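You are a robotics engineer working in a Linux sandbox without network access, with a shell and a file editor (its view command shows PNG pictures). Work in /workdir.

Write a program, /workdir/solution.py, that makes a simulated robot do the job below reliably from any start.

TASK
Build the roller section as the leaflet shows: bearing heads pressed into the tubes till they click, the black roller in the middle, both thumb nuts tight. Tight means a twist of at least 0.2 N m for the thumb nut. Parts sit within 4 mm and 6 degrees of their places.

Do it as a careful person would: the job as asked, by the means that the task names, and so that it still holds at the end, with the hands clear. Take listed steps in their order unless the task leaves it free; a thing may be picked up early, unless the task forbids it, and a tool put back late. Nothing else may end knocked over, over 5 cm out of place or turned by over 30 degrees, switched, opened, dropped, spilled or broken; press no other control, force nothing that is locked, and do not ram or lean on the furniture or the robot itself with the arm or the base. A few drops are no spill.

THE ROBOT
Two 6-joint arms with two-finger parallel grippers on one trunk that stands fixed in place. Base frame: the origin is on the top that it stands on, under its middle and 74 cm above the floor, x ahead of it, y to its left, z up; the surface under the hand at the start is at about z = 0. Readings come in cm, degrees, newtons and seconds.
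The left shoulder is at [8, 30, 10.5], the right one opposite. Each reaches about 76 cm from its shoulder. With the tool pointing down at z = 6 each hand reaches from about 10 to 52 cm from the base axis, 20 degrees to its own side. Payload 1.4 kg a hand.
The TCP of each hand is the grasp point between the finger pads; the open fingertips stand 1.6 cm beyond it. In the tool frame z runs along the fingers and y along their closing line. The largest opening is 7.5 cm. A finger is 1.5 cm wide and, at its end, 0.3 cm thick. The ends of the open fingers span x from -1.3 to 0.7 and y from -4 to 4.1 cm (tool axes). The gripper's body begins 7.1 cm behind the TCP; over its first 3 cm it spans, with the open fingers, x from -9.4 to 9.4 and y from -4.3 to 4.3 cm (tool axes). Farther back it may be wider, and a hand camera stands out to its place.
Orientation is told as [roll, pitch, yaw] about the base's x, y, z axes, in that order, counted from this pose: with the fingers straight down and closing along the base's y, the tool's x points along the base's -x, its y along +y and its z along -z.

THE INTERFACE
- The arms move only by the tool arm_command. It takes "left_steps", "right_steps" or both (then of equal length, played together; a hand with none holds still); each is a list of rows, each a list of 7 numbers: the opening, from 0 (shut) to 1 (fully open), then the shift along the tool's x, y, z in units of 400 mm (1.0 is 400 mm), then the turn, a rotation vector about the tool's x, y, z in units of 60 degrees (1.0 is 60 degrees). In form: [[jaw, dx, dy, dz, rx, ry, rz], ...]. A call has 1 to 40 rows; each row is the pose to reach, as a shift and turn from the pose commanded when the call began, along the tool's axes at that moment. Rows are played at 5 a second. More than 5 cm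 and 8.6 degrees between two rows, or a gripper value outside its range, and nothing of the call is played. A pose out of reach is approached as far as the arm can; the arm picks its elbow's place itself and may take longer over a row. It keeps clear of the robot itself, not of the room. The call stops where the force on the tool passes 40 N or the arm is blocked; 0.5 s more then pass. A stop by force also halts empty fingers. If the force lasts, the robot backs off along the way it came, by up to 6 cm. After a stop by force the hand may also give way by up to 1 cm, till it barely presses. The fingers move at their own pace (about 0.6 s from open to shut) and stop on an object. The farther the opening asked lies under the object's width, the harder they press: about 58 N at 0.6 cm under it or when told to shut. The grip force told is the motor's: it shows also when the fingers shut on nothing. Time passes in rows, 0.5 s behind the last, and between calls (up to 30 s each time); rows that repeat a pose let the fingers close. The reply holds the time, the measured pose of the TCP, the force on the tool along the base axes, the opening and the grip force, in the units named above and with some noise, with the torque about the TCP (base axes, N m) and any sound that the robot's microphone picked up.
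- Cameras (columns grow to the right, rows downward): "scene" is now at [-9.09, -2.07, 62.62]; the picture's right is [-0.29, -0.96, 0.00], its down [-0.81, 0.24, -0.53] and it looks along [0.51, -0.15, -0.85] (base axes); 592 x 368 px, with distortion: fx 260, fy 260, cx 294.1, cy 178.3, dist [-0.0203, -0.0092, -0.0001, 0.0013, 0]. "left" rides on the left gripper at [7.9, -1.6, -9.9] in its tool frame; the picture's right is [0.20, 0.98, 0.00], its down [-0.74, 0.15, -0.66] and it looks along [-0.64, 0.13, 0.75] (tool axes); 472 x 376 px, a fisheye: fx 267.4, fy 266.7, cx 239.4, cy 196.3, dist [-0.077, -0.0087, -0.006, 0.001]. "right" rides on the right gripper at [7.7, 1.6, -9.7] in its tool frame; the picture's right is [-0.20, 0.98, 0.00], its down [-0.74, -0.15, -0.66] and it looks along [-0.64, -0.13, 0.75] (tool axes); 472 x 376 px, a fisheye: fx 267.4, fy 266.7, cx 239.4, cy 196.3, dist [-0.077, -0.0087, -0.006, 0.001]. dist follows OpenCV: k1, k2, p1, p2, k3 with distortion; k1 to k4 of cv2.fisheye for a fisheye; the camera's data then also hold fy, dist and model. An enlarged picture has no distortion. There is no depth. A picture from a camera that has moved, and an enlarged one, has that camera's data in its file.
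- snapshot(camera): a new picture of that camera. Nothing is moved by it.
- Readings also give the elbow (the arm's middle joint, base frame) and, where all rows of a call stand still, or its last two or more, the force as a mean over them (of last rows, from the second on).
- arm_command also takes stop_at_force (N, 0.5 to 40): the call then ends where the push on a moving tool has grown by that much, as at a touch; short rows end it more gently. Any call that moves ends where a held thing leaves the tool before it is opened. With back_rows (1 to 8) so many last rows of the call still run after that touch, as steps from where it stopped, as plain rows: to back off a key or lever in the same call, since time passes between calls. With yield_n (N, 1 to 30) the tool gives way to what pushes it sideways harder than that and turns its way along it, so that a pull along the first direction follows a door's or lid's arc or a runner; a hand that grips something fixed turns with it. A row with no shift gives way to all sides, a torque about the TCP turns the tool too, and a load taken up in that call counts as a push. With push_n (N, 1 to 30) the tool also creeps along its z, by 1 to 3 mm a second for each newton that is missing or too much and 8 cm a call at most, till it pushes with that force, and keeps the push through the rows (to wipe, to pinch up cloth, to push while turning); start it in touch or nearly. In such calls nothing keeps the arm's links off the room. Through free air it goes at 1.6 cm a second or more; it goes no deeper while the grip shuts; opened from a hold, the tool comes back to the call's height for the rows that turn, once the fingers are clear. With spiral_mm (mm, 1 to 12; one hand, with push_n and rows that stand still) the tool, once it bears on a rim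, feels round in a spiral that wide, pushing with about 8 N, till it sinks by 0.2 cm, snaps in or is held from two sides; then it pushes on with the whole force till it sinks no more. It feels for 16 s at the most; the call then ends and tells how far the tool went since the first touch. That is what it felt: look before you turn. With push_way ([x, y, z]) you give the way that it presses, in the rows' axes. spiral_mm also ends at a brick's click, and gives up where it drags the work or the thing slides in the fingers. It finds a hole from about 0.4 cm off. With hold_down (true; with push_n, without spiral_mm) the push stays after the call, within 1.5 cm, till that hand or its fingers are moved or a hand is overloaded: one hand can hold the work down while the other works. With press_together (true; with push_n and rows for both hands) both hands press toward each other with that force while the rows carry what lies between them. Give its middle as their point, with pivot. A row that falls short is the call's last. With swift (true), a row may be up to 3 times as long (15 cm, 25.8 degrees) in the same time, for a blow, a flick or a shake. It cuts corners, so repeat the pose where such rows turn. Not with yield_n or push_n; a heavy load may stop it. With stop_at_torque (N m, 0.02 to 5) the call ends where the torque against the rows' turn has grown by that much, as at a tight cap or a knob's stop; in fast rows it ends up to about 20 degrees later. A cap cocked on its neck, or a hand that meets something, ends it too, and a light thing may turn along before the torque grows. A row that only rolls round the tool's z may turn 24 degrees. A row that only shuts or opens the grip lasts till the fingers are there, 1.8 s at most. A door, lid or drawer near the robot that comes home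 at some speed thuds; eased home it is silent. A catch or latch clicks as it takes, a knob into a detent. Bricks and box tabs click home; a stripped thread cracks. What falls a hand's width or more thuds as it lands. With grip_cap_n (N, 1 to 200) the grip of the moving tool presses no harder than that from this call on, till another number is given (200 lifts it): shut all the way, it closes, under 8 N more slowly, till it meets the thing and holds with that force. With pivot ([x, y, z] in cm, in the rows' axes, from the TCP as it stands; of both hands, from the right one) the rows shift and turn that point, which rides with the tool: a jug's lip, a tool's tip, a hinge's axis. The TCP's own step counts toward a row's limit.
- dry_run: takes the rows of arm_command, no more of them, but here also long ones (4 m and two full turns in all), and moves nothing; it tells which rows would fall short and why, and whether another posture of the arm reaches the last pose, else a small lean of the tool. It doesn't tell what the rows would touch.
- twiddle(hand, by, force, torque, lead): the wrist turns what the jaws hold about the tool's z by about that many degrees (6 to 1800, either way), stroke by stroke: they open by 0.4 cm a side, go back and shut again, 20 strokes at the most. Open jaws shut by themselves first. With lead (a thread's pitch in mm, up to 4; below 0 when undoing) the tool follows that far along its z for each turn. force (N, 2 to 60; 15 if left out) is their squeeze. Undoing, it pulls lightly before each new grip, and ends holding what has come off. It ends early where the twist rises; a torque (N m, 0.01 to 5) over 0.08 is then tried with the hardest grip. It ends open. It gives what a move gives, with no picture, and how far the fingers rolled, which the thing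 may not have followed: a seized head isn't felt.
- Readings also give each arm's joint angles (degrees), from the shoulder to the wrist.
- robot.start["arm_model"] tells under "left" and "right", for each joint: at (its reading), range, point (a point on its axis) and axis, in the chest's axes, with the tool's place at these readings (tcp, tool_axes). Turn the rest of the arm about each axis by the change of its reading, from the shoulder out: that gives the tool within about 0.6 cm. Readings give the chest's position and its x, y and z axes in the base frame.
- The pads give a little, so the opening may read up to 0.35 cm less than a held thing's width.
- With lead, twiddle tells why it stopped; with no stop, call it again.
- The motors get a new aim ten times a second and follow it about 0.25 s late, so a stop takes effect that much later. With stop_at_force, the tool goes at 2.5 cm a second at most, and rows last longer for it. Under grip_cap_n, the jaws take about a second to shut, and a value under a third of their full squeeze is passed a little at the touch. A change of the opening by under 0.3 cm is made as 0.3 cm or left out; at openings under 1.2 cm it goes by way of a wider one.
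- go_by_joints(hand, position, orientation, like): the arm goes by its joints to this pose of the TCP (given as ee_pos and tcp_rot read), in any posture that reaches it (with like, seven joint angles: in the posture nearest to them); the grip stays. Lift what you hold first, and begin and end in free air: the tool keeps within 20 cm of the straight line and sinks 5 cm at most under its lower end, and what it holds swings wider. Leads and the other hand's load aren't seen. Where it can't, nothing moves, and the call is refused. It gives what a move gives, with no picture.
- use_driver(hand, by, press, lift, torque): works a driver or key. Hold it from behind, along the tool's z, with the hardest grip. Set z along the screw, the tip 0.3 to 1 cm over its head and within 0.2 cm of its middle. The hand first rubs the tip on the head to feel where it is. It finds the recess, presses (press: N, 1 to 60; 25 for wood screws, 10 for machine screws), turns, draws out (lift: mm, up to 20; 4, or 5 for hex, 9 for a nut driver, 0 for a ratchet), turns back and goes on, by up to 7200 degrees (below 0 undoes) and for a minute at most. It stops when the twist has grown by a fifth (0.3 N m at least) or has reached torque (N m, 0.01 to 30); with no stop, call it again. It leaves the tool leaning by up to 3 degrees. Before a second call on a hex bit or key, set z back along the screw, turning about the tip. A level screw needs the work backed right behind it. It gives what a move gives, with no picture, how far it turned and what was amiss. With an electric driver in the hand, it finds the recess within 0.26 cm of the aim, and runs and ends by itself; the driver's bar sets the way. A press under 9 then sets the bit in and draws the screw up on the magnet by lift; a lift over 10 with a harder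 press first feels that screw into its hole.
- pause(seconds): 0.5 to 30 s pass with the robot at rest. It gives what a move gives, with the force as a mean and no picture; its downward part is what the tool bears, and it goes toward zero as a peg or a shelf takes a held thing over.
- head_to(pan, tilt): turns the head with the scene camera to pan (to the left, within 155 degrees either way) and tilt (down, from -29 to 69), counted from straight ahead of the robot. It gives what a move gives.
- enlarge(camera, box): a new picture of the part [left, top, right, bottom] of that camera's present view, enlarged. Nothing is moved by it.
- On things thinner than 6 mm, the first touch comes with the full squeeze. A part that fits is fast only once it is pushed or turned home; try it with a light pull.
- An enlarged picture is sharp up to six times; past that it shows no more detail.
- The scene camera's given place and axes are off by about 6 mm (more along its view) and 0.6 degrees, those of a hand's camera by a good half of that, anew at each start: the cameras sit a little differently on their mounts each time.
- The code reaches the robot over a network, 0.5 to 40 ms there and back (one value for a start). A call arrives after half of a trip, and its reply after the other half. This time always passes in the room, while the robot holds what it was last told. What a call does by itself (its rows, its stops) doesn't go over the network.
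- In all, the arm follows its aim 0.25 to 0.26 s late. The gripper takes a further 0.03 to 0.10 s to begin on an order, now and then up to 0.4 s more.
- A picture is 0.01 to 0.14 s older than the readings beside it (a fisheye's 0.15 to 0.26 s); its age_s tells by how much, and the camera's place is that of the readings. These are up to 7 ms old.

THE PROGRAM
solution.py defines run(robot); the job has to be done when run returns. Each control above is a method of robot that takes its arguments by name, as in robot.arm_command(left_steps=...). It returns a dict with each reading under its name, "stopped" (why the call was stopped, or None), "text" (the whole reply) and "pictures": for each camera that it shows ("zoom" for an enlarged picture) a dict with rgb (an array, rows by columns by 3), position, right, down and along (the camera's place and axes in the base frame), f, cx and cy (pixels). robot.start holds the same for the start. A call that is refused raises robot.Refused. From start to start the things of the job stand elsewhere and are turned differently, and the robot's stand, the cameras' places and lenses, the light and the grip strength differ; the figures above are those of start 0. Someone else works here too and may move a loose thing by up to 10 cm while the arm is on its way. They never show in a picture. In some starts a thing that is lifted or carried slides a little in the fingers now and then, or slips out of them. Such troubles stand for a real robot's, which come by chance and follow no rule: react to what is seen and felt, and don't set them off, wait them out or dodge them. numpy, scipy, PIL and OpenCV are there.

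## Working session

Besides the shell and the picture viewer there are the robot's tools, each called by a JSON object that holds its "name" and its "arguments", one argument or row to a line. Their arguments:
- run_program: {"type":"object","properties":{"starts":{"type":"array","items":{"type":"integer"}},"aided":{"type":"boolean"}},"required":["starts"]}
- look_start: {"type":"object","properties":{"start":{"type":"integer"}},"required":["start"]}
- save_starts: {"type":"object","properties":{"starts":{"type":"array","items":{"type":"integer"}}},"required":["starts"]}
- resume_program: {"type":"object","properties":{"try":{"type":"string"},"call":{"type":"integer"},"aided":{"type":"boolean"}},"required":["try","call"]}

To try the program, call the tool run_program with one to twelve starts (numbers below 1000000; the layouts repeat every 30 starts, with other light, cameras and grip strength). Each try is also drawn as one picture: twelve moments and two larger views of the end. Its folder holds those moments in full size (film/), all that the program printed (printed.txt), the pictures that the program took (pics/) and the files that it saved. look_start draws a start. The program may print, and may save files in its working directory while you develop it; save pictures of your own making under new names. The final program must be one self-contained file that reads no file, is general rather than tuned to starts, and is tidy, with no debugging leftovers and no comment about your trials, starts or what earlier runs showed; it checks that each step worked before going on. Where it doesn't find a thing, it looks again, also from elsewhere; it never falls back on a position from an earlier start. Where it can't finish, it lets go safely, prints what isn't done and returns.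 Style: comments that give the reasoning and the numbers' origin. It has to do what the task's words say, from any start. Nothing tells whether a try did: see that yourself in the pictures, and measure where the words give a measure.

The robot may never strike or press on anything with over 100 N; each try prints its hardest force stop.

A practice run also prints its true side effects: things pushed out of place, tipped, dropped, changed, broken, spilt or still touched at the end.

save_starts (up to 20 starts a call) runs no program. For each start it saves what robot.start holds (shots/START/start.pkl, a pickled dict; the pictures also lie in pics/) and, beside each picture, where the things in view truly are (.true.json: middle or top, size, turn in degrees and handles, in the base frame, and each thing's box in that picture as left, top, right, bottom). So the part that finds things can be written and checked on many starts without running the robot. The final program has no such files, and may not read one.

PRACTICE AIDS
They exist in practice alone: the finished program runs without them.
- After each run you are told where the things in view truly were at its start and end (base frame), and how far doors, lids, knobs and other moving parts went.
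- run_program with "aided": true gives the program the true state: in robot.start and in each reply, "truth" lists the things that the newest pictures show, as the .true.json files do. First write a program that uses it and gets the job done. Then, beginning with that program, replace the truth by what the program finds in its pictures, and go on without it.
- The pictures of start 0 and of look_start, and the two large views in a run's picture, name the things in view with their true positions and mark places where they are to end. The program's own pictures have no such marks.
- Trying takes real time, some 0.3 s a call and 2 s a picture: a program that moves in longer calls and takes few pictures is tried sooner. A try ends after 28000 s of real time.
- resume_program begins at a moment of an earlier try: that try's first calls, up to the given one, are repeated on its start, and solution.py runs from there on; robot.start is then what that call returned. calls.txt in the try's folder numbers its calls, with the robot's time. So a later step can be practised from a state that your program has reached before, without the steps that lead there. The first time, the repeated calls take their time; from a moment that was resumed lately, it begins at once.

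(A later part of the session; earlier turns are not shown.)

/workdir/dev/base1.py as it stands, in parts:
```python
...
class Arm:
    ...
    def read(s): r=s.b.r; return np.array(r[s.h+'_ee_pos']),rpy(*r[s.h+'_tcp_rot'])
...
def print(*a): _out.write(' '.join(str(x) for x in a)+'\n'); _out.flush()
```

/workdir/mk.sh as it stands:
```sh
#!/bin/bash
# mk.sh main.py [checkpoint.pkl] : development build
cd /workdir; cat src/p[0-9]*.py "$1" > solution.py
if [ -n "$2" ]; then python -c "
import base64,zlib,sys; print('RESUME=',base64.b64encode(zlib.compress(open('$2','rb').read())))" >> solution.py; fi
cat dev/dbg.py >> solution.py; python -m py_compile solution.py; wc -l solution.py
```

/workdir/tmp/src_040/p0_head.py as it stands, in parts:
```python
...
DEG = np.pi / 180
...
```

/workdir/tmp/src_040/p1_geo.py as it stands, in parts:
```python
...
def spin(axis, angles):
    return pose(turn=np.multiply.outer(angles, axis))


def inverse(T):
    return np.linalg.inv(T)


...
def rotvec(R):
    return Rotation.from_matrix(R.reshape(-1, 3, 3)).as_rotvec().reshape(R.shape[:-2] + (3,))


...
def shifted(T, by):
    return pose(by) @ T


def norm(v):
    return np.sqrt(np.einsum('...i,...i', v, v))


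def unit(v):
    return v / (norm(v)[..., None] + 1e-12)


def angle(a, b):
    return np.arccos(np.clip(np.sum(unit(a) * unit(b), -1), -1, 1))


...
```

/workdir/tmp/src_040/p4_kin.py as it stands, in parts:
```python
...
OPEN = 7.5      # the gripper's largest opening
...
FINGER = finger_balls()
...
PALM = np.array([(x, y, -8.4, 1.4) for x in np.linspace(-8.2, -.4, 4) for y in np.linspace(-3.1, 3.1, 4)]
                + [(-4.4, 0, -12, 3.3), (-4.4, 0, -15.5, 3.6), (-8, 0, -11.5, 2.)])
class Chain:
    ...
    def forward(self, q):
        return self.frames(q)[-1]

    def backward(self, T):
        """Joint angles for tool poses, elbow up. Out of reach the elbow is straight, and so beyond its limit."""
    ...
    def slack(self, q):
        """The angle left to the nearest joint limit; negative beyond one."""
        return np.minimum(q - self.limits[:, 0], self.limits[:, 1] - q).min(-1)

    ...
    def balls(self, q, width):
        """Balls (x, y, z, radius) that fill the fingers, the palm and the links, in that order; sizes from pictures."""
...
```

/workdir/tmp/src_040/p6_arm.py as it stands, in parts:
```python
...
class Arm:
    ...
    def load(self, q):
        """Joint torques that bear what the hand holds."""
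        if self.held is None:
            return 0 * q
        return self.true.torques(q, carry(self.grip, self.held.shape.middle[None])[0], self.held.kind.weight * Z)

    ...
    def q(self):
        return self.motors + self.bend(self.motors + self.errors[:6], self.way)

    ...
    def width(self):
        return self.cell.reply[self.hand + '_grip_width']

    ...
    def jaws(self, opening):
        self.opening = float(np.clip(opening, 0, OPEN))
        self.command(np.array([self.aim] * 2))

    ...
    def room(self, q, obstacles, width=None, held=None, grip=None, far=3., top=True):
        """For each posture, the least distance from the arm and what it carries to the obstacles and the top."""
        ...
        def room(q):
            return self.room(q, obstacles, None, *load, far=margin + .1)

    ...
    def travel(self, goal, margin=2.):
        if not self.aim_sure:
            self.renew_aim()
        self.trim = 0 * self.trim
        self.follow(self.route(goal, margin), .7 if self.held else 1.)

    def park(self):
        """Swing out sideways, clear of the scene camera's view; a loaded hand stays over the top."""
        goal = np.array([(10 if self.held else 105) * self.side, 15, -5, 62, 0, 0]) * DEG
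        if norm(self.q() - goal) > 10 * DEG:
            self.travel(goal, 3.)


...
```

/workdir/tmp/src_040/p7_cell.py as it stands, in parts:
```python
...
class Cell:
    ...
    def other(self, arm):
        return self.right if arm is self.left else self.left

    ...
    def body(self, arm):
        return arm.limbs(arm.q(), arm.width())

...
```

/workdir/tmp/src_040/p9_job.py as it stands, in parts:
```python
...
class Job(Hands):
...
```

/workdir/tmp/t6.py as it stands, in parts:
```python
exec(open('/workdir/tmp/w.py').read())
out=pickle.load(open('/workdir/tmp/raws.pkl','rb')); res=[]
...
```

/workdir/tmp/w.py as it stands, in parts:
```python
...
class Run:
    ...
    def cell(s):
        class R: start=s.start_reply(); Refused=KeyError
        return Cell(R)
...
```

```bash
cd /workdir; grep -n "SETBACK\|CHECKPOINT\|pick \|hover\|  > \|hand over\|took" runs/040_start173/out.txt | grep -v "go_by_joints\|snap" | cut -c1-420 | sed -n '/done 2/,$p' | head -70
```

```text
283:[420|727] CHECKPOINT done 2
294:[433|734] pick left bearing head [ 16.42 -34.61   3.09] 2.96 5.80 [-1.    0.    2.59] [ 0.77  0.   -0.64]
295:[434|754]   > arm_command left hand out of reach, approached as far as the arm can: row 37 (row 37: the arm would meet the other arm; short by 1.1 cm and 2.0 degrees)
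296:[435|755] SETBACK the left arm stopped: fell short
307:[457|776] pick right bearing head [ 16.42 -34.61   3.09] 3.12 6.01 [0.5  0.   2.62] [-0.5   0.   -0.87]
311:[463|797]   took bearing head 0.86 1.00 [-0.05  0.21  0.05]
313:[466|801] hover right bearing head 5.20 [12.  -3.   1.4] [0. 0. 1.] [-0.49  0.13 -0.86]
316:[474|819] pick right bearing head [11.99 -3.03  1.92] 0.80 3.63 [-0.34  0.    2.69] [ 0.34  0.   -0.94]
320:[480|829]   took bearing head 0.87 1.00 [ 0.02 -0.09 -0.08]
322:[483|833] pick left steel tube [36.79 13.94  3.7 ] 1.82 2.17 [0. 0. 3.] [ 0.98  0.   -0.17]
327:[490|846]   took steel tube 4.92 5.00 [ 0.04  0.05 -0.03]
329:[493|850] hover left steel tube 1.57 [ 12.  -11.    6.5] [0. 0. 1.] [-0.   -0.98 -0.18]
334:[502|874] hover right bearing head 3.46 [ 11.92 -11.05  12.9 ] [-0.    0.01  1.  ] [ 0.09  0.31 -0.95]
349:[522|909] CHECKPOINT pressed
351:[522|909] hover left steel tube 5.26 [36.79 13.94  3.7 ] [-0. -1.  0.] [-0.    0.14 -0.99]
354:[530|930] pick left bearing head [ 14.04 -23.09   2.67] 2.10 5.16 [-0.77  0.    2.39] [ 0.77  0.   -0.64]
357:[535|943]   > arm_command left hand out of reach, approached as far as the arm can: row 6 (row 6: the arm would meet the robot's body; short by 0.4 cm and 0.0 degrees)
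358:[536|944] SETBACK the left arm stopped: fell short
369:[558|965] pick left bearing head [ 13.98 -23.04   2.75] 1.67 6.06 [0.64 0.   2.52] [-0.64  0.   -0.77]
374:[565|993]   took bearing head 0.00 1.00 [ 0.07 -0.01 -0.22]
375:[568|998] SETBACK the fingers missed the bearing head
387:[590|1019] pick left bearing head [ 12.79 -24.63   1.92] 4.82 5.75 [-0.77  0.    2.39] [ 0.77  0.   -0.64]
389:[594|1044]   > arm_command left hand out of reach, approached as far as the arm can: row 2 (row 2: the arm would meet the robot's body; short by 0.4 cm and 0.0 degrees)
390:[595|1045] SETBACK the left arm stopped: fell short
401:[613|1060] pick left bearing head [ 12.9  -24.57   1.95] 6.70 5.99 [-0.5   0.    2.62] [ 0.5   0.   -0.87]
403:[617|1082]   > arm_command left hand out of reach, approached as far as the arm can: row 6 (row 6: the arm would meet the robot's body; short by 1.0 cm and 0.0 degrees)
404:[618|1084] SETBACK the left arm stopped: fell short
415:[640|1105] pick left bearing head [ 12.81 -24.65   1.93] 9.34 5.82 [-0.77  0.    2.39] [ 0.77  0.   -0.64]
417:[644|1128]   > arm_command left hand out of reach, approached as far as the arm can: row 3 (row 3: the arm would meet the robot's body; short by 0.6 cm and 0.0 degrees)
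418:[645|1129] SETBACK the left arm stopped: fell short
429:[663|1144] pick left bearing head [ 12.88 -24.55   1.97] 9.82 6.16 [-0.5   0.    2.62] [ 0.5   0.   -0.87]
431:[667|1168]   > arm_command left hand out of reach, approached as far as the arm can: row 4 (row 4: the arm would meet the robot's body; short by 0.9 cm and 1.0 degrees)
432:[668|1169] SETBACK the left arm stopped: fell short
443:[688|1188] pick right bearing head [ 12.82 -24.62   2.  ] 10.83 7.22 [0.77 0.   2.39] [-0.77  0.   -0.64]
450:[698|1215]   took bearing head 0.00 1.00 [0.48 0.08 1.07]
451:[701|1220] SETBACK the fingers missed the bearing head
462:[719|1230] pick left bearing head [ 12.95 -24.79   1.99] 13.37 5.87 [-0.77  0.    2.39] [ 0.77  0.   -0.64]
464:[724|1254]   > arm_command left hand out of reach, approached as far as the arm can: row 2 (row 2: the arm would meet the robot's body; short by 0.4 cm and 0.0 degrees)
465:[725|1255] SETBACK the left arm stopped: fell short
476:[743|1269] pick left bearing head [ 12.8  -24.04   2.03] 10.08 5.87 [0.5  0.   2.62] [-0.5   0.   -0.87]
479:[748|1294]   > arm_command left hand out of reach, approached as far as the arm can: row 6 (row 6: the arm would meet the robot's body; short by 0.5 cm and 0.0 degrees)
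480:[749|1296] SETBACK the left arm stopped: fell short
```

```bash
cd /workdir; grep -n "SETBACK\|CHECKPOINT\|pick \|hover\|  > \|hand over\|took" runs/040_start134/out.txt | grep -v "go_by_joints\|snap" | cut -c1-420 | sed -n '/done 1/,$p' | head -50
```

```text
170:[267|464] CHECKPOINT done 1
186:[280|469] pick right bearing head [ 39.33 -38.19   3.09] 0.80 3.32 [-0.34  0.    2.69] [ 0.34  0.   -0.94]
190:[286|488]   took bearing head 0.86 1.00 [ 0.06  0.01 -0.11]
192:[289|492] pick left black tube [30.73  9.75  3.74] 0.78 2.72 [0.  0.  1.5] [-0.94  0.   -0.34]
196:[295|506]   took black tube 4.93 5.00 [-0.02  0.11 -0.06]
198:[298|510] hover left black tube 2.53 [14.   1.   6.5] [0. 0. 1.] [-0.66 -0.67 -0.33]
199:[299|514]   > arm_command stopped in row 10 (left hand): the held thing left the tool; the commanded pose is now the measured one
200:[300|515] SETBACK the left arm stopped: stopped in row 10 (left hand): the held thing left the tool; the commanded pose is now the measured one
212:[319|528] pick left black tube [6.85 4.91 2.55] 4.65 3.18 [0. 0. 3.] [-0.94  0.   -0.34]
215:[324|549]   > arm_command left hand out of reach, approached as far as the arm can: row 5 (row 5: the arm would meet the robot's body; short by 0.4 cm and 0.0 degrees)
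216:[325|550] SETBACK the left arm stopped: fell short
228:[346|567] pick left black tube [6.92 4.82 2.51] 4.89 4.35 [ 0.  0. -3.] [-0.98  0.    0.17]
230:[350|584]   > arm_command left hand out of reach, approached as far as the arm can: row 3 (row 3: the arm would meet the robot's body; short by 0.5 cm and 0.0 degrees)
231:[351|585] SETBACK the left arm stopped: fell short
243:[372|603] pick left black tube [6.86 4.96 2.52] 9.43 3.96 [ 0.  0. -3.] [-0.98  0.    0.17]
245:[376|620]   > arm_command left hand out of reach, approached as far as the arm can: row 3 (row 3: the arm would meet the robot's body; short by 0.6 cm and 0.0 degrees)
246:[377|621] SETBACK the left arm stopped: fell short
247:[382|628]   > arm_command left hand out of reach, approached as far as the arm can: row 2 (row 2: the arm would meet the robot's body; short by 0.5 cm and 1.0 degrees)
259:[399|638] pick left black tube [6.87 4.98 2.52] 18.55 2.38 [ 0.  0. -3.] [-0.98  0.    0.17]
261:[403|656]   > arm_command left hand out of reach, approached as far as the arm can: row 3 (row 3: the arm would meet the robot's body; short by 0.7 cm and 0.0 degrees)
262:[404|657] SETBACK the left arm stopped: fell short
274:[425|675] pick left black tube [6.89 4.95 2.48] 10.23 3.19 [0. 0. 3.] [-0.94  0.   -0.34]
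277:[430|695]   > arm_command left hand out of reach, approached as far as the arm can: row 6 (row 6: the arm would meet the robot's body; short by 0.4 cm and 0.0 degrees)
278:[431|696] SETBACK the left arm stopped: fell short
290:[452|713] pick left black tube [6.9  4.83 2.52] 15.02 3.19 [0. 0. 3.] [-0.94  0.   -0.34]
293:[457|732]   > arm_command left hand out of reach, approached as far as the arm can: row 5 (row 5: the arm would meet the robot's body; short by 0.3 cm and 0.0 degrees)
294:[458|734] SETBACK the left arm stopped: fell short
295:[461|738]   > arm_command left hand out of reach, approached as far as the arm can: row 2 (row 2: the arm would meet the robot's body; short by 0.5 cm and 1.0 degrees)
307:[480|752] pick left black tube [6.9  4.83 2.49] 23.70 4.35 [ 0.  0. -3.] [-0.98  0.    0.17]
309:[484|770]   > arm_command left hand out of reach, approached as far as the arm can: row 3 (row 3: the arm would meet the robot's body; short by 0.5 cm and 0.0 degrees)
310:[485|771] SETBACK the left arm stopped: fell short
322:[506|788] pick left black tube [6.88 4.88 2.48] 25.19 3.57 [0. 0. 3.] [-0.94  0.   -0.34]
325:[511|807]   > arm_command left hand out of reach, approached as far as the arm can: row 6 (row 6: the arm would meet the robot's body; short by 0.5 cm and 0.0 degrees)
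326:[512|808] SETBACK the left arm stopped: fell short
327:[515|813]   > arm_command left hand out of reach, approached as far as the arm can: row 2 (row 2: the arm would meet the robot's body; short by 0.3 cm and 1.0 degrees)
339:[534|827] pick left black tube [6.94 4.82 2.51] 28.28 5.24 [ 0.  0. -3.] [-0.98  0.    0.17]
341:[538|844]   > arm_command left hand out of reach, approached as far as the arm can: row 3 (row 3: the arm would meet the robot's body; short by 0.6 cm and 0.0 degrees)
342:[539|845] SETBACK the left arm stopped: fell short
343:[544|854] hover right bearing head 25.00 [14.   7.   1.4] [0. 0. 1.] [ 0.09  0.33 -0.94]
```

```bash
cd /workdir; cat > dev/x14.py <<'E'
def run(robot):
    import pickle,time
    c=Job(robot); rng=np.random.default_rng(1); out=[]; t0=time.time()
    for a in c.arms: a.park()
    def rows(a,Ts,opening):
        steps=inverse(a.read.forward(a.aim))@Ts
        return np.c_[np.full(len(Ts),opening/OPEN),steps[:,:3,3]/40,rotvec(steps[:,:3,:3])/(60*DEG)].tolist()
    for a,count in((c.left,330),(c.right,130)):
        home=np.array([-45*a.side,0,10,60,0,0])*DEG; a.travel(home); n=0
        while n<count:
            kind=rng.choice(['mast','other','own'],p=(.45,.4,.15))
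            foot=(a if kind=='own' else c.other(a)).read.foot[:3,3]
            goal=np.r_[rng.uniform(0,4),rng.uniform(-4,4),rng.choice([2.5,2.5,2.5,6,10,16])] if kind=='mast' else foot+np.r_[rng.uniform(0,4),rng.uniform(-3,12)*-np.sign(foot[1]),rng.choice([2.5,2.5,2.5,6])]
            az=rng.uniform(-80,80)*DEG; el=rng.choice([0,0,0,60])*DEG; d=np.array([np.cos(az)*np.cos(el),np.sin(az)*np.cos(el),np.sin(el)])
            R=spin(Z,rng.uniform(-np.pi,np.pi))@spin(Y,(180-rng.uniform(0,75))*DEG)@spin(Z,rng.choice([0,np.pi]))
            line=shifted(R,goal+np.outer(np.linspace(17,0,18),d)); q=a.read.backward(line); w=rng.choice([0,2.5,6.5])
            if a.read.slack(q[:15]).min()<2*DEG or a.room(q[:1],c.fixtures+c.body(c.other(a)),w,far=4)[0]<.5: continue
            if a.room(q[:1],c.fixtures+c.body(c.other(a)),w,far=4,top=False)[0]<3.5: continue
            line=line[:int((a.read.slack(q)>DEG).cumprod().sum())]
            via=a.read.forward(np.linspace(a.aim,q[0],4)[1:-1]); Ts=np.vstack([via,line[:1],line[-1:]])
            try: text=robot.dry_run(**{a.hand+'_steps':rows(a,Ts,w)})['text']
            except robot.Refused as e: text='REFUSED '+str(e)
            out.append((a.hand,kind,w,line[0],line[-1],text,c.other(a).motors,a.width())); n+=1
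            if n==count//2: a.jaws(1.)
        a.jaws(OPEN); a.park()
    pickle.dump(out,open('probe.pkl','wb')); print(time.time()-t0); print('\n'.join(o[5][:400] for o in out[:3]))
E
./mk.sh dev/x14.py
```

```text
2491 solution.py
```

{"name": "run_program", "arguments": {
  "starts": [143]
}}

```text
start 143: the program ran to its end; ended at 48 s after 472 calls; force stops 0; side effects: none; picture: runs/041_start143/film.png
truly, at the start (base frame, cm): roller frame middle [27.2, -6.4, 4.4], turned -98.0 degrees; steel roller tube middle [35.8, 14.0, 3.7], turned 0.0 degrees; rubber roller tube middle [19.8, 14.0, 3.7], turned 0.0 degrees; steel roller tube middle [27.8, 14.0, 3.7], turned 0.0 degrees; side guide middle [28.0, -40.7, 2.4], turned -90.0 degrees; side guide middle [23.6, -48.1, 2.4], turned -70.0 degrees; bearing head middle [36.0, -25.7, 3.1], turned 90.0 degrees; bearing head middle [36.0, -33.5, 3.1], turned 90.0 degrees; bearing head middle [22.5, -24.0, 3.1], turned -78.0 degrees; bearing head middle [28.0, -33.5, 3.1], turned 90.0 degrees; bearing head middle [13.3, -23.0, 2.7], turned 67.0 degrees; thumb nut middle [27.3, 27.3, 2.1], turned -178.0 degrees; thumb nut middle [36.0, 23.6, 2.1], turned -57.0 degrees; bearing board middle [27.5, -35.5, 0.6], turned -90.0 degrees; tube board middle [27.5, 19.5, 1.8], turned -90.0 degrees; blue t-shirt middle [47.2, 47.6, 4.6], its own corners (two of the hem, then the upper outer ends) [[37.3, 51.9, 0.2], [40.5, 50.0, 0.1], [37.5, 43.6, 3.1], [37.5, 45.1, 0.4]], the middle of its top edge [53.0, 45.4, 7.9], 13% lying open
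truly, at the end (base frame, cm): roller frame middle [27.2, -6.4, 4.4], turned -98.0 degrees; steel roller tube middle [35.8, 14.0, 3.7], turned 0.0 degrees; rubber roller tube middle [19.8, 14.0, 3.7], turned 0.0 degrees; steel roller tube middle [27.8, 14.0, 3.7], turned 0.0 degrees; side guide middle [28.0, -40.7, 2.4], turned -90.0 degrees; side guide middle [23.6, -48.1, 2.4], turned -70.0 degrees; bearing head middle [36.0, -25.7, 3.1], turned 90.0 degrees; bearing head middle [36.0, -33.5, 3.1], turned 90.0 degrees; bearing head middle [22.5, -24.0, 3.1], turned -78.0 degrees; bearing head middle [28.0, -33.5, 3.1], turned 90.0 degrees; bearing head middle [13.3, -23.0, 2.7], turned 67.0 degrees; bearing head middle [15.7, -34.5, 3.1], turned 179.0 degrees; thumb nut middle [27.3, 27.3, 2.1], turned -178.0 degrees; thumb nut middle [36.0, 23.6, 2.1], turned -57.0 degrees; orange wiper middle [25.2, 45.7, 1.9], its own corners [[15.3, 43.6, 2.6], [16.5, 51.3, 0.1], [35.1, 55.6, 0.1], [22.3, 41.2, 1.0]], 28% lying open; bearing board middle [27.5, -35.5, 0.6], turned -90.0 degrees
92.74157476425171
left hand would fall short: row 4 (row 4: the arm would meet the robot's body; short by 5.6 cm and 0.0 degrees; no clear posture reaches the last pose from here)
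left hand would fall short: row 4 (row 4: the arm would meet the robot's body; short by 1.9 cm and 0.0 degrees; no clear posture reaches the last pose from here; it does with the tool turned by [-28.0, -1.0, 10.0] degrees about the base axes)
left hand would fall short: row 4 (row 4: the arm would meet the robot's body; short by 3.2 cm and 0.0 degrees; no clear posture reaches the last pose from here)
```

```bash
cd /workdir; cat > tmp/t7.py <<'E'
exec(open('/workdir/tmp/w.py').read())
import collections
P=pickle.load(open('/workdir/runs/041_start143/probe.pkl','rb')); R=Run('041_start143'); c=R.cell()
print(collections.Counter(re.sub(r'[-\d.]+','#',o[5])[:130] for o in P).most_common(12))
D=[]
for hand,kind,w,T0,T1,text,qo,wid in P:
    m=re.search(r'fall short: row 4 \(row 4: the arm would meet (.*?); short by ([\d.]+) cm and ([\d.]+)',text)
    if not m: continue
    a=getattr(c,hand); d=unit(T0[:3,3]-T1[:3,3]); T=shifted(T1,float(m[2])*d); q=a.read.backward(T)
    D.append(dict(hand=hand,kind=kind,w=w,wid=wid,T=T,q=q,what=m[1],d=d,qo=qo,short=float(m[2]),deg=float(m[3])))
pickle.dump(D,open('/workdir/tmp/guard.pkl','wb')); print(len(D),collections.Counter((x['kind'],x['what']) for x in D))
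nf=2*len(FINGER); npalm=len(PALM)
for x in [x for x in D if x['kind']=='mast'][:70]:
    a=getattr(c,x['hand']); B=a.read.balls(x['q'],7.5); r=norm(B[:,:2])-B[:,3]; ns=len(a.read.stalk)
    parts=np.split(np.arange(len(B)),np.cumsum([nf,npalm,ns,4]))
    print(x['hand'][0],x['w'],round(x['wid']),x['T'][:3,3].round(1),'r %.1f'%norm(x['T'][:2,3]),'tilt %.0f'%(angle(x['T'][:3,2],-Z)/DEG),[f'{r[p].min():.1f}@{B[p][r[p].argmin(),2]:.0f}' for p in parts],x['deg'])
E
OMP_NUM_THREADS=1 python tmp/t7.py
```

```text
[("left hand would fall short: row # (row #: the arm would meet the robot's body; short by # cm and # degrees; no clear posture reach", 306), ("right hand would fall short: row # (row #: the arm would meet the robot's body; short by # cm and # degrees; no clear posture reac", 121), ('every row is in reach', 23), ("left hand would fall short: row # (row #: the arm would meet the robot's body; short by # cm and # degrees; another posture of the", 4), ('left hand would fall short: row # (row #: the arm would meet the other arm; short by # cm and # degrees; no clear posture reaches ', 2), ('right hand would fall short: row # (row #: the arm would meet the other arm; short by # cm and # degrees; no clear posture reaches', 2), ('left hand would fall short: row #, # (row #: joint # at its end (# is at the shoulder); short by # cm and # degrees; no clear post', 1), ('right hand would fall short: row #, # (row #: joint # at its end (# is at the shoulder); short by # cm and # degrees; no clear pos', 1)]
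435 Counter({(np.str_('mast'), "the robot's body"): 239, (np.str_('own'), "the robot's body"): 128, (np.str_('other'), "the robot's body"): 64, (np.str_('other'), 'the other arm'): 4})
l 2.5 8 [ 3.1  1.  10. ] r 3.2 tilt 20 ['3.5@9', '4.9@18', '-0.1@23', '8.7@32', '8.9@33'] 0.0
l 6.5 8 [ 4.4  5.8 10. ] r 7.3 tilt 16 ['0.8@17', '2.5@18', '6.0@23', '0.0@28', '8.5@36'] 0.0
l 0.0 8 [ 5.9 -4.8  2.5] r 7.6 tilt 10 ['4.8@9', '4.2@11', '4.1@14', '4.5@27', '3.0@30'] 0.0
l 0.0 8 [5.1 2.1 2.5] r 5.5 tilt 48 ['5.4@2', '4.9@14', '13.5@12', '10.7@24', '11.8@28'] 0.0
l 2.5 8 [ 8.2 -6.2  2.5] r 10.3 tilt 36 ['3.4@13', '5.4@14', '12.8@14', '8.4@26', '8.2@29'] 0.0
l 0.0 8 [ 3.6  4.5 16. ] r 5.8 tilt 7 ['3.7@15', '4.6@24', '1.4@29', '6.8@32', '10.4@40'] 0.0
l 0.0 8 [ 6.4 -4.1 10. ] r 7.6 tilt 28 ['3.5@9', '7.1@17', '6.9@24', '12.0@30', '11.9@32'] 0.0
l 0.0 8 [ 6.8 -3.1 10. ] r 7.5 tilt 13 ['0.9@17', '2.8@18', '6.3@23', '2.6@34', '3.2@36'] 0.0
l 6.5 8 [5.2 1.5 6. ] r 5.4 tilt 47 ['4.7@5', '10.3@11', '6.1@20', '16.2@22', '16.1@26'] 0.0
l 2.5 8 [9.9 3.2 2.5] r 10.4 tilt 4 ['4.0@9', '5.9@11', '9.1@15', '7.5@26', '6.7@29'] 0.0
l 2.5 8 [ 9.8 -3.3  2.5] r 10.3 tilt 24 ['3.7@9', '4.7@10', '6.9@13', '4.7@26', '6.6@29'] 0.0
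l 2.5 8 [ 7.7 -5.9  2.5] r 9.7 tilt 29 ['5.5@2', '8.5@10', '9.2@16', '13.3@22', '12.6@26'] 0.0
l 0.0 8 [ 3.9 -2.8 16. ] r 4.8 tilt 60 ['-0.7@25', '0.7@27', '9.1@23', '5.3@34', '17.5@33'] 0.0
l 6.5 8 [ 3.3 -3.4 16. ] r 4.7 tilt 18 ['1.9@23', '0.2@24', '1.7@28', '-0.9@40', '2.2@40'] 0.0
l 6.5 8 [ 7.1  2.2 10. ] r 7.5 tilt 22 ['-0.9@19', '1.1@21', '9.5@22', '4.6@28', '10.0@35'] 0.0
l 0.0 8 [ 9.8 -3.3  2.5] r 10.3 tilt 8 ['3.9@10', '5.8@11', '9.4@15', '5.5@27', '4.2@30'] 0.0
l 6.5 8 [ 8.1 -0.7 10. ] r 8.1 tilt 75 ['2.5@18', '4.9@20', '11.0@5', '9.7@25', '22.2@24'] 0.0
l 2.5 8 [ 6.6 -6.2  2.5] r 9.0 tilt 13 ['4.4@9', '4.5@11', '6.1@14', '5.1@27', '2.8@30'] 0.0
l 0.0 8 [ 7.5 -1.1 10. ] r 7.6 tilt 71 ['3.2@10', '7.5@20', '15.1@5', '14.2@26', '19.2@27'] 0.0
l 0.0 8 [ 9.5  0.8 10. ] r 9.5 tilt 4 ['1.7@16', '-0.3@18', '6.9@23', '0.1@30', '4.1@35'] 0.0
l 0.0 8 [7.2 4.9 6. ] r 8.7 tilt 25 ['5.4@5', '9.1@13', '3.5@20', '14.4@26', '13.5@29'] 0.0
l 2.5 8 [ 8.5 -1.   2.5] r 8.5 tilt 43 ['4.2@13', '5.5@14', '14.8@13', '11.4@25', '11.9@28'] 0.0
l 6.5 8 [ 6.7  1.8 10. ] r 6.9 tilt 53 ['3.1@10', '5.2@22', '14.2@19', '10.4@28', '18.8@31'] 0.0
l 2.5 8 [2.9 6.  9. ] r 6.7 tilt 60 ['6.0@9', '8.5@20', '16.5@16', '12.2@27', '24.0@27'] 0.0
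l 6.5 8 [ 8.1 -4.9  6. ] r 9.5 tilt 11 ['5.6@5', '7.0@14', '8.5@18', '10.3@29', '9.7@31'] 0.0
l 0.0 8 [4.9 3.7 2.5] r 6.1 tilt 41 ['5.0@13', '4.0@14', '12.9@13', '9.0@19', '12.8@28'] 0.0
l 0.0 8 [8.4 4.6 6. ] r 9.6 tilt 9 ['3.2@13', '5.0@15', '8.7@19', '5.4@27', '8.3@33'] 0.0
l 2.5 8 [9.5 1.3 6. ] r 9.6 tilt 41 ['2.9@16', '5.0@18', '12.6@16', '8.1@26', '15.8@30'] 0.0
l 0.0 8 [5.8 6.  2.5] r 8.3 tilt 19 ['2.8@12', '1.8@13', '10.6@15', '3.3@21', '10.0@30'] 0.0
l 0.0 8 [9.8 9.7 2.5] r 13.8 tilt 9 ['3.9@10', '5.5@12', '13.7@15', '5.1@20', '11.9@30'] 0.0
l 0.0 8 [4.2 4.8 2.5] r 6.4 tilt 43 ['5.2@13', '4.7@14', '13.6@13', '8.7@20', '15.2@28'] 0.0
l 0.0 8 [5.4 4.  6. ] r 6.8 tilt 16 ['5.4@5', '7.6@14', '-0.5@19', '11.0@28', '12.2@31'] 0.0
l 6.5 8 [10.1 -0.5  2.5] r 10.1 tilt 1 ['8.5@1', '8.4@11', '0.9@14', '10.3@26', '9.1@29'] 0.0
l 6.5 8 [6.9 6.4 6. ] r 9.5 tilt 3 ['2.7@13', '4.7@15', '8.3@19', '5.0@30', '7.6@32'] 0.0
l 6.5 8 [ 3.6  3.1 16. ] r 4.8 tilt 22 ['3.5@25', '-0.5@27', '7.8@28', '1.4@34', '9.2@40'] 0.0
l 2.5 8 [ 5.9 -2.7 11.2] r 6.5 tilt 67 ['2.2@11', '9.7@14', '10.6@23', '16.3@21', '16.6@25'] 0.0
l 0.0 8 [8.4 5.  2.5] r 9.8 tilt 30 ['5.5@2', '8.0@10', '6.0@16', '14.6@17', '10.9@30'] 0.0
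l 0.0 8 [8.2 6.6 2.5] r 10.5 tilt 2 ['4.1@9', '6.0@11', '9.4@15', '6.5@27', '8.3@30'] 0.0
l 6.5 8 [ 4.1 -1.3 16. ] r 4.3 tilt 71 ['0.0@17', '4.0@26', '11.6@21', '9.3@32', '21.3@30'] 0.0
l 2.5 8 [ 4.9  2.6 12.3] r 5.5 tilt 48 ['1.5@23', '2.8@24', '12.0@22', '5.6@32', '19.5@33'] 0.0
l 0.0 8 [ 5.8  1.7 10. ] r 6.0 tilt 26 ['1.8@20', '0.7@21', '9.7@22', '5.0@28', '9.3@35'] 0.0
l 6.5 8 [13.3  3.7  2.5] r 13.9 tilt 5 ['3.4@9', '5.2@10', '11.4@15', '6.3@26', '6.0@29'] 0.0
l 0.0 8 [ 8.3 -6.9  6. ] r 10.8 tilt 49 ['3.3@11', '5.2@14', '9.6@15', '7.1@23', '10.9@29'] 0.0
l 2.5 8 [ 7.5  1.4 10. ] r 7.7 tilt 11 ['1.5@17', '3.3@18', '6.0@23', '6.9@33', '3.8@35'] 0.0
l 0.0 8 [1.8 4.6 6.4] r 5.0 tilt 40 ['4.1@17', '2.6@18', '11.5@17', '3.2@26', '17.8@30'] 0.0
l 6.5 8 [10.7  1.9  2.5] r 10.9 tilt 26 ['4.2@9', '6.2@11', '9.9@15', '6.3@21', '11.0@29'] 0.0
l 6.5 8 [6.4 0.7 2.5] r 6.5 tilt 36 ['4.6@2', '9.8@9', '3.8@16', '16.8@16', '12.4@31'] 0.0
l 6.5 8 [ 7.5  0.1 10. ] r 7.5 tilt 19 ['1.0@17', '3.0@18', '6.6@23', '3.4@31', '7.2@36'] 0.0
l 6.5 8 [9.7 1.7 2.5] r 9.8 tilt 8 ['5.3@9', '6.6@11', '6.4@15', '9.9@26', '8.0@31'] 0.0
l 0.0 8 [6.4 0.4 2.5] r 6.4 tilt 7 ['5.2@9', '4.1@11', '2.4@14', '4.3@27', '5.8@30'] 0.0
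l 2.5 8 [8.2 2.2 2.5] r 8.5 tilt 3 ['5.6@1', '6.0@11', '3.0@14', '8.5@26', '8.2@29'] 0.0
l 0.0 8 [6.  6.6 6. ] r 8.9 tilt 9 ['3.1@14', '0.8@16', '9.2@19', '0.9@24', '8.4@33'] 0.0
l 0.0 8 [ 6.7 -2.3  2.5] r 7.1 tilt 5 ['5.3@1', '5.9@11', '3.9@14', '8.1@26', '7.8@29'] 0.0
l 2.5 8 [ 9.2 -2.4  2.5] r 9.5 tilt 7 ['4.7@9', '5.4@11', '5.4@12', '6.4@27', '5.3@30'] 0.0
l 6.5 8 [11.5  2.3  2.5] r 11.7 tilt 25 ['6.5@9', '6.1@18', '3.1@9', '5.2@23', '8.1@30'] 0.0
l 6.5 8 [8.6 2.8 2.5] r 9.0 tilt 2 ['7.0@1', '7.2@11', '1.4@14', '9.4@26', '9.6@29'] 0.0
l 2.5 8 [6.  4.9 2.5] r 7.8 tilt 25 ['2.6@12', '2.2@14', '11.3@15', '4.5@22', '12.2@29'] 0.0
l 2.5 8 [ 8.9 -1.7  2.5] r 9.1 tilt 45 ['4.6@13', '6.1@14', '15.4@12', '12.1@25', '12.3@28'] 0.0
l 2.5 8 [7.9 1.9 2.5] r 8.1 tilt 29 ['4.7@2', '9.1@10', '3.7@16', '16.0@18', '11.4@32'] 0.0
l 6.5 8 [ 6.9 -4.8  6. ] r 8.4 tilt 17 ['5.5@5', '8.1@14', '5.7@19', '12.3@28', '10.1@32'] 0.0
l 0.0 8 [ 8.1 -3.  10. ] r 8.6 tilt 12 ['0.8@18', '2.6@20', '8.7@23', '3.6@35', '3.5@36'] 0.0
l 6.5 8 [5.9 0.5 2.5] r 5.9 tilt 13 ['5.1@1', '6.5@11', '1.9@15', '9.4@25', '10.3@28'] 0.0
l 0.0 8 [ 7.2 -0.1 16. ] r 7.2 tilt 59 ['-0.7@22', '1.1@25', '7.2@24', '1.0@33', '15.4@35'] 0.0
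l 2.5 8 [ 7.4  1.5 10. ] r 7.5 tilt 9 ['1.1@17', '3.1@18', '6.5@23', '3.4@34', '5.4@36'] 0.0
l 6.5 8 [10.3 -2.2  2.5] r 10.6 tilt 2 ['10.3@4', '9.2@11', '1.2@13', '9.9@27', '8.8@29'] 0.0
l 0.0 8 [ 6.6  1.9 10. ] r 6.9 tilt 4 ['2.3@17', '2.9@18', '4.4@22', '4.6@34', '5.7@36'] 0.0
l 0.0 8 [ 5.1  2.1 16. ] r 5.5 tilt 31 ['-0.7@23', '0.8@25', '5.9@28', '-2.7@35', '10.4@39'] 0.0
l 6.5 8 [ 8.9  4.2 10. ] r 9.8 tilt 6 ['-0.2@18', '1.7@19', '9.1@23', '3.8@34', '6.6@36'] 0.0
l 2.5 8 [ 9.4 -1.6  6. ] r 9.6 tilt 18 ['0.9@15', '2.9@16', '10.7@19', '5.6@30', '6.4@33'] 0.0
l 2.5 8 [ 7.  -3.6 10. ] r 7.9 tilt 9 ['1.0@18', '-0.7@20', '7.9@23', '2.1@35', '1.5@36'] 0.0
```

```bash
cd /workdir; wc -l src/*.py; ls; ls runs | tail -15; cat mkfinal.py; cat mk.sh
```

```text
    31 src/p0_head.py
    82 src/p1_geo.py
   210 src/p2_shapes.py
   247 src/p3_vision.py
   114 src/p4_kin.py
   154 src/p5_find.py
    66 src/p5b_kinds.py
   378 src/p6_arm.py
   344 src/p7_cell.py
   361 src/p8_hands.py
   399 src/p9_job.py
  2386 total
__pycache__
dev
mk.sh
mkfinal.py
pics
runs
shots
solution.py
src
start0
tmp
039_start133
039_start134
039_start137
039_start138
039_start140
039_start141
039_start143
039_start149
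040_start134
040_start171
040_start173
040_start179
040_start203
040_start209
041_start143
"""Joins src/p*.py into solution.py, leaving out the development logging."""
import ast, glob, re
text = ''.join(open(f).read() for f in sorted(glob.glob('/workdir/src/p[0-9]*.py')))
lines, drop = text.split('\n'), set()
for node in ast.walk(ast.parse(text)):
    if isinstance(node, ast.Expr) and isinstance(node.value, ast.Call) and getattr(node.value.func, 'id', '') in ('note', 'checkpoint'):
        drop |= set(range(node.lineno - 1, node.end_lineno))
drop |= {i for i, l in enumerate(lines) if l.strip().startswith('before = (nut.T - tip)')}
text = '\n'.join(l for i, l in enumerate(lines) if i not in drop).rstrip() + '\n'
ast.parse(text)
assert not re.search(r'\bnote\(|checkpoint|true_error', text)
open('/workdir/solution.py', 'w').write(text)
print(text.count('\n'), 'lines, longest', max(map(len, text.split('\n'))))
#!/bin/bash
# mk.sh main.py [checkpoint.pkl] : development build
cd /workdir; cat src/p[0-9]*.py "$1" > solution.py
if [ -n "$2" ]; then python -c "
import base64,zlib,sys; print('RESUME=',base64.b64encode(zlib.compress(open('$2','rb').read())))" >> solution.py; fi
cat dev/dbg.py >> solution.py; python -m py_compile solution.py; wc -l solution.py
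```

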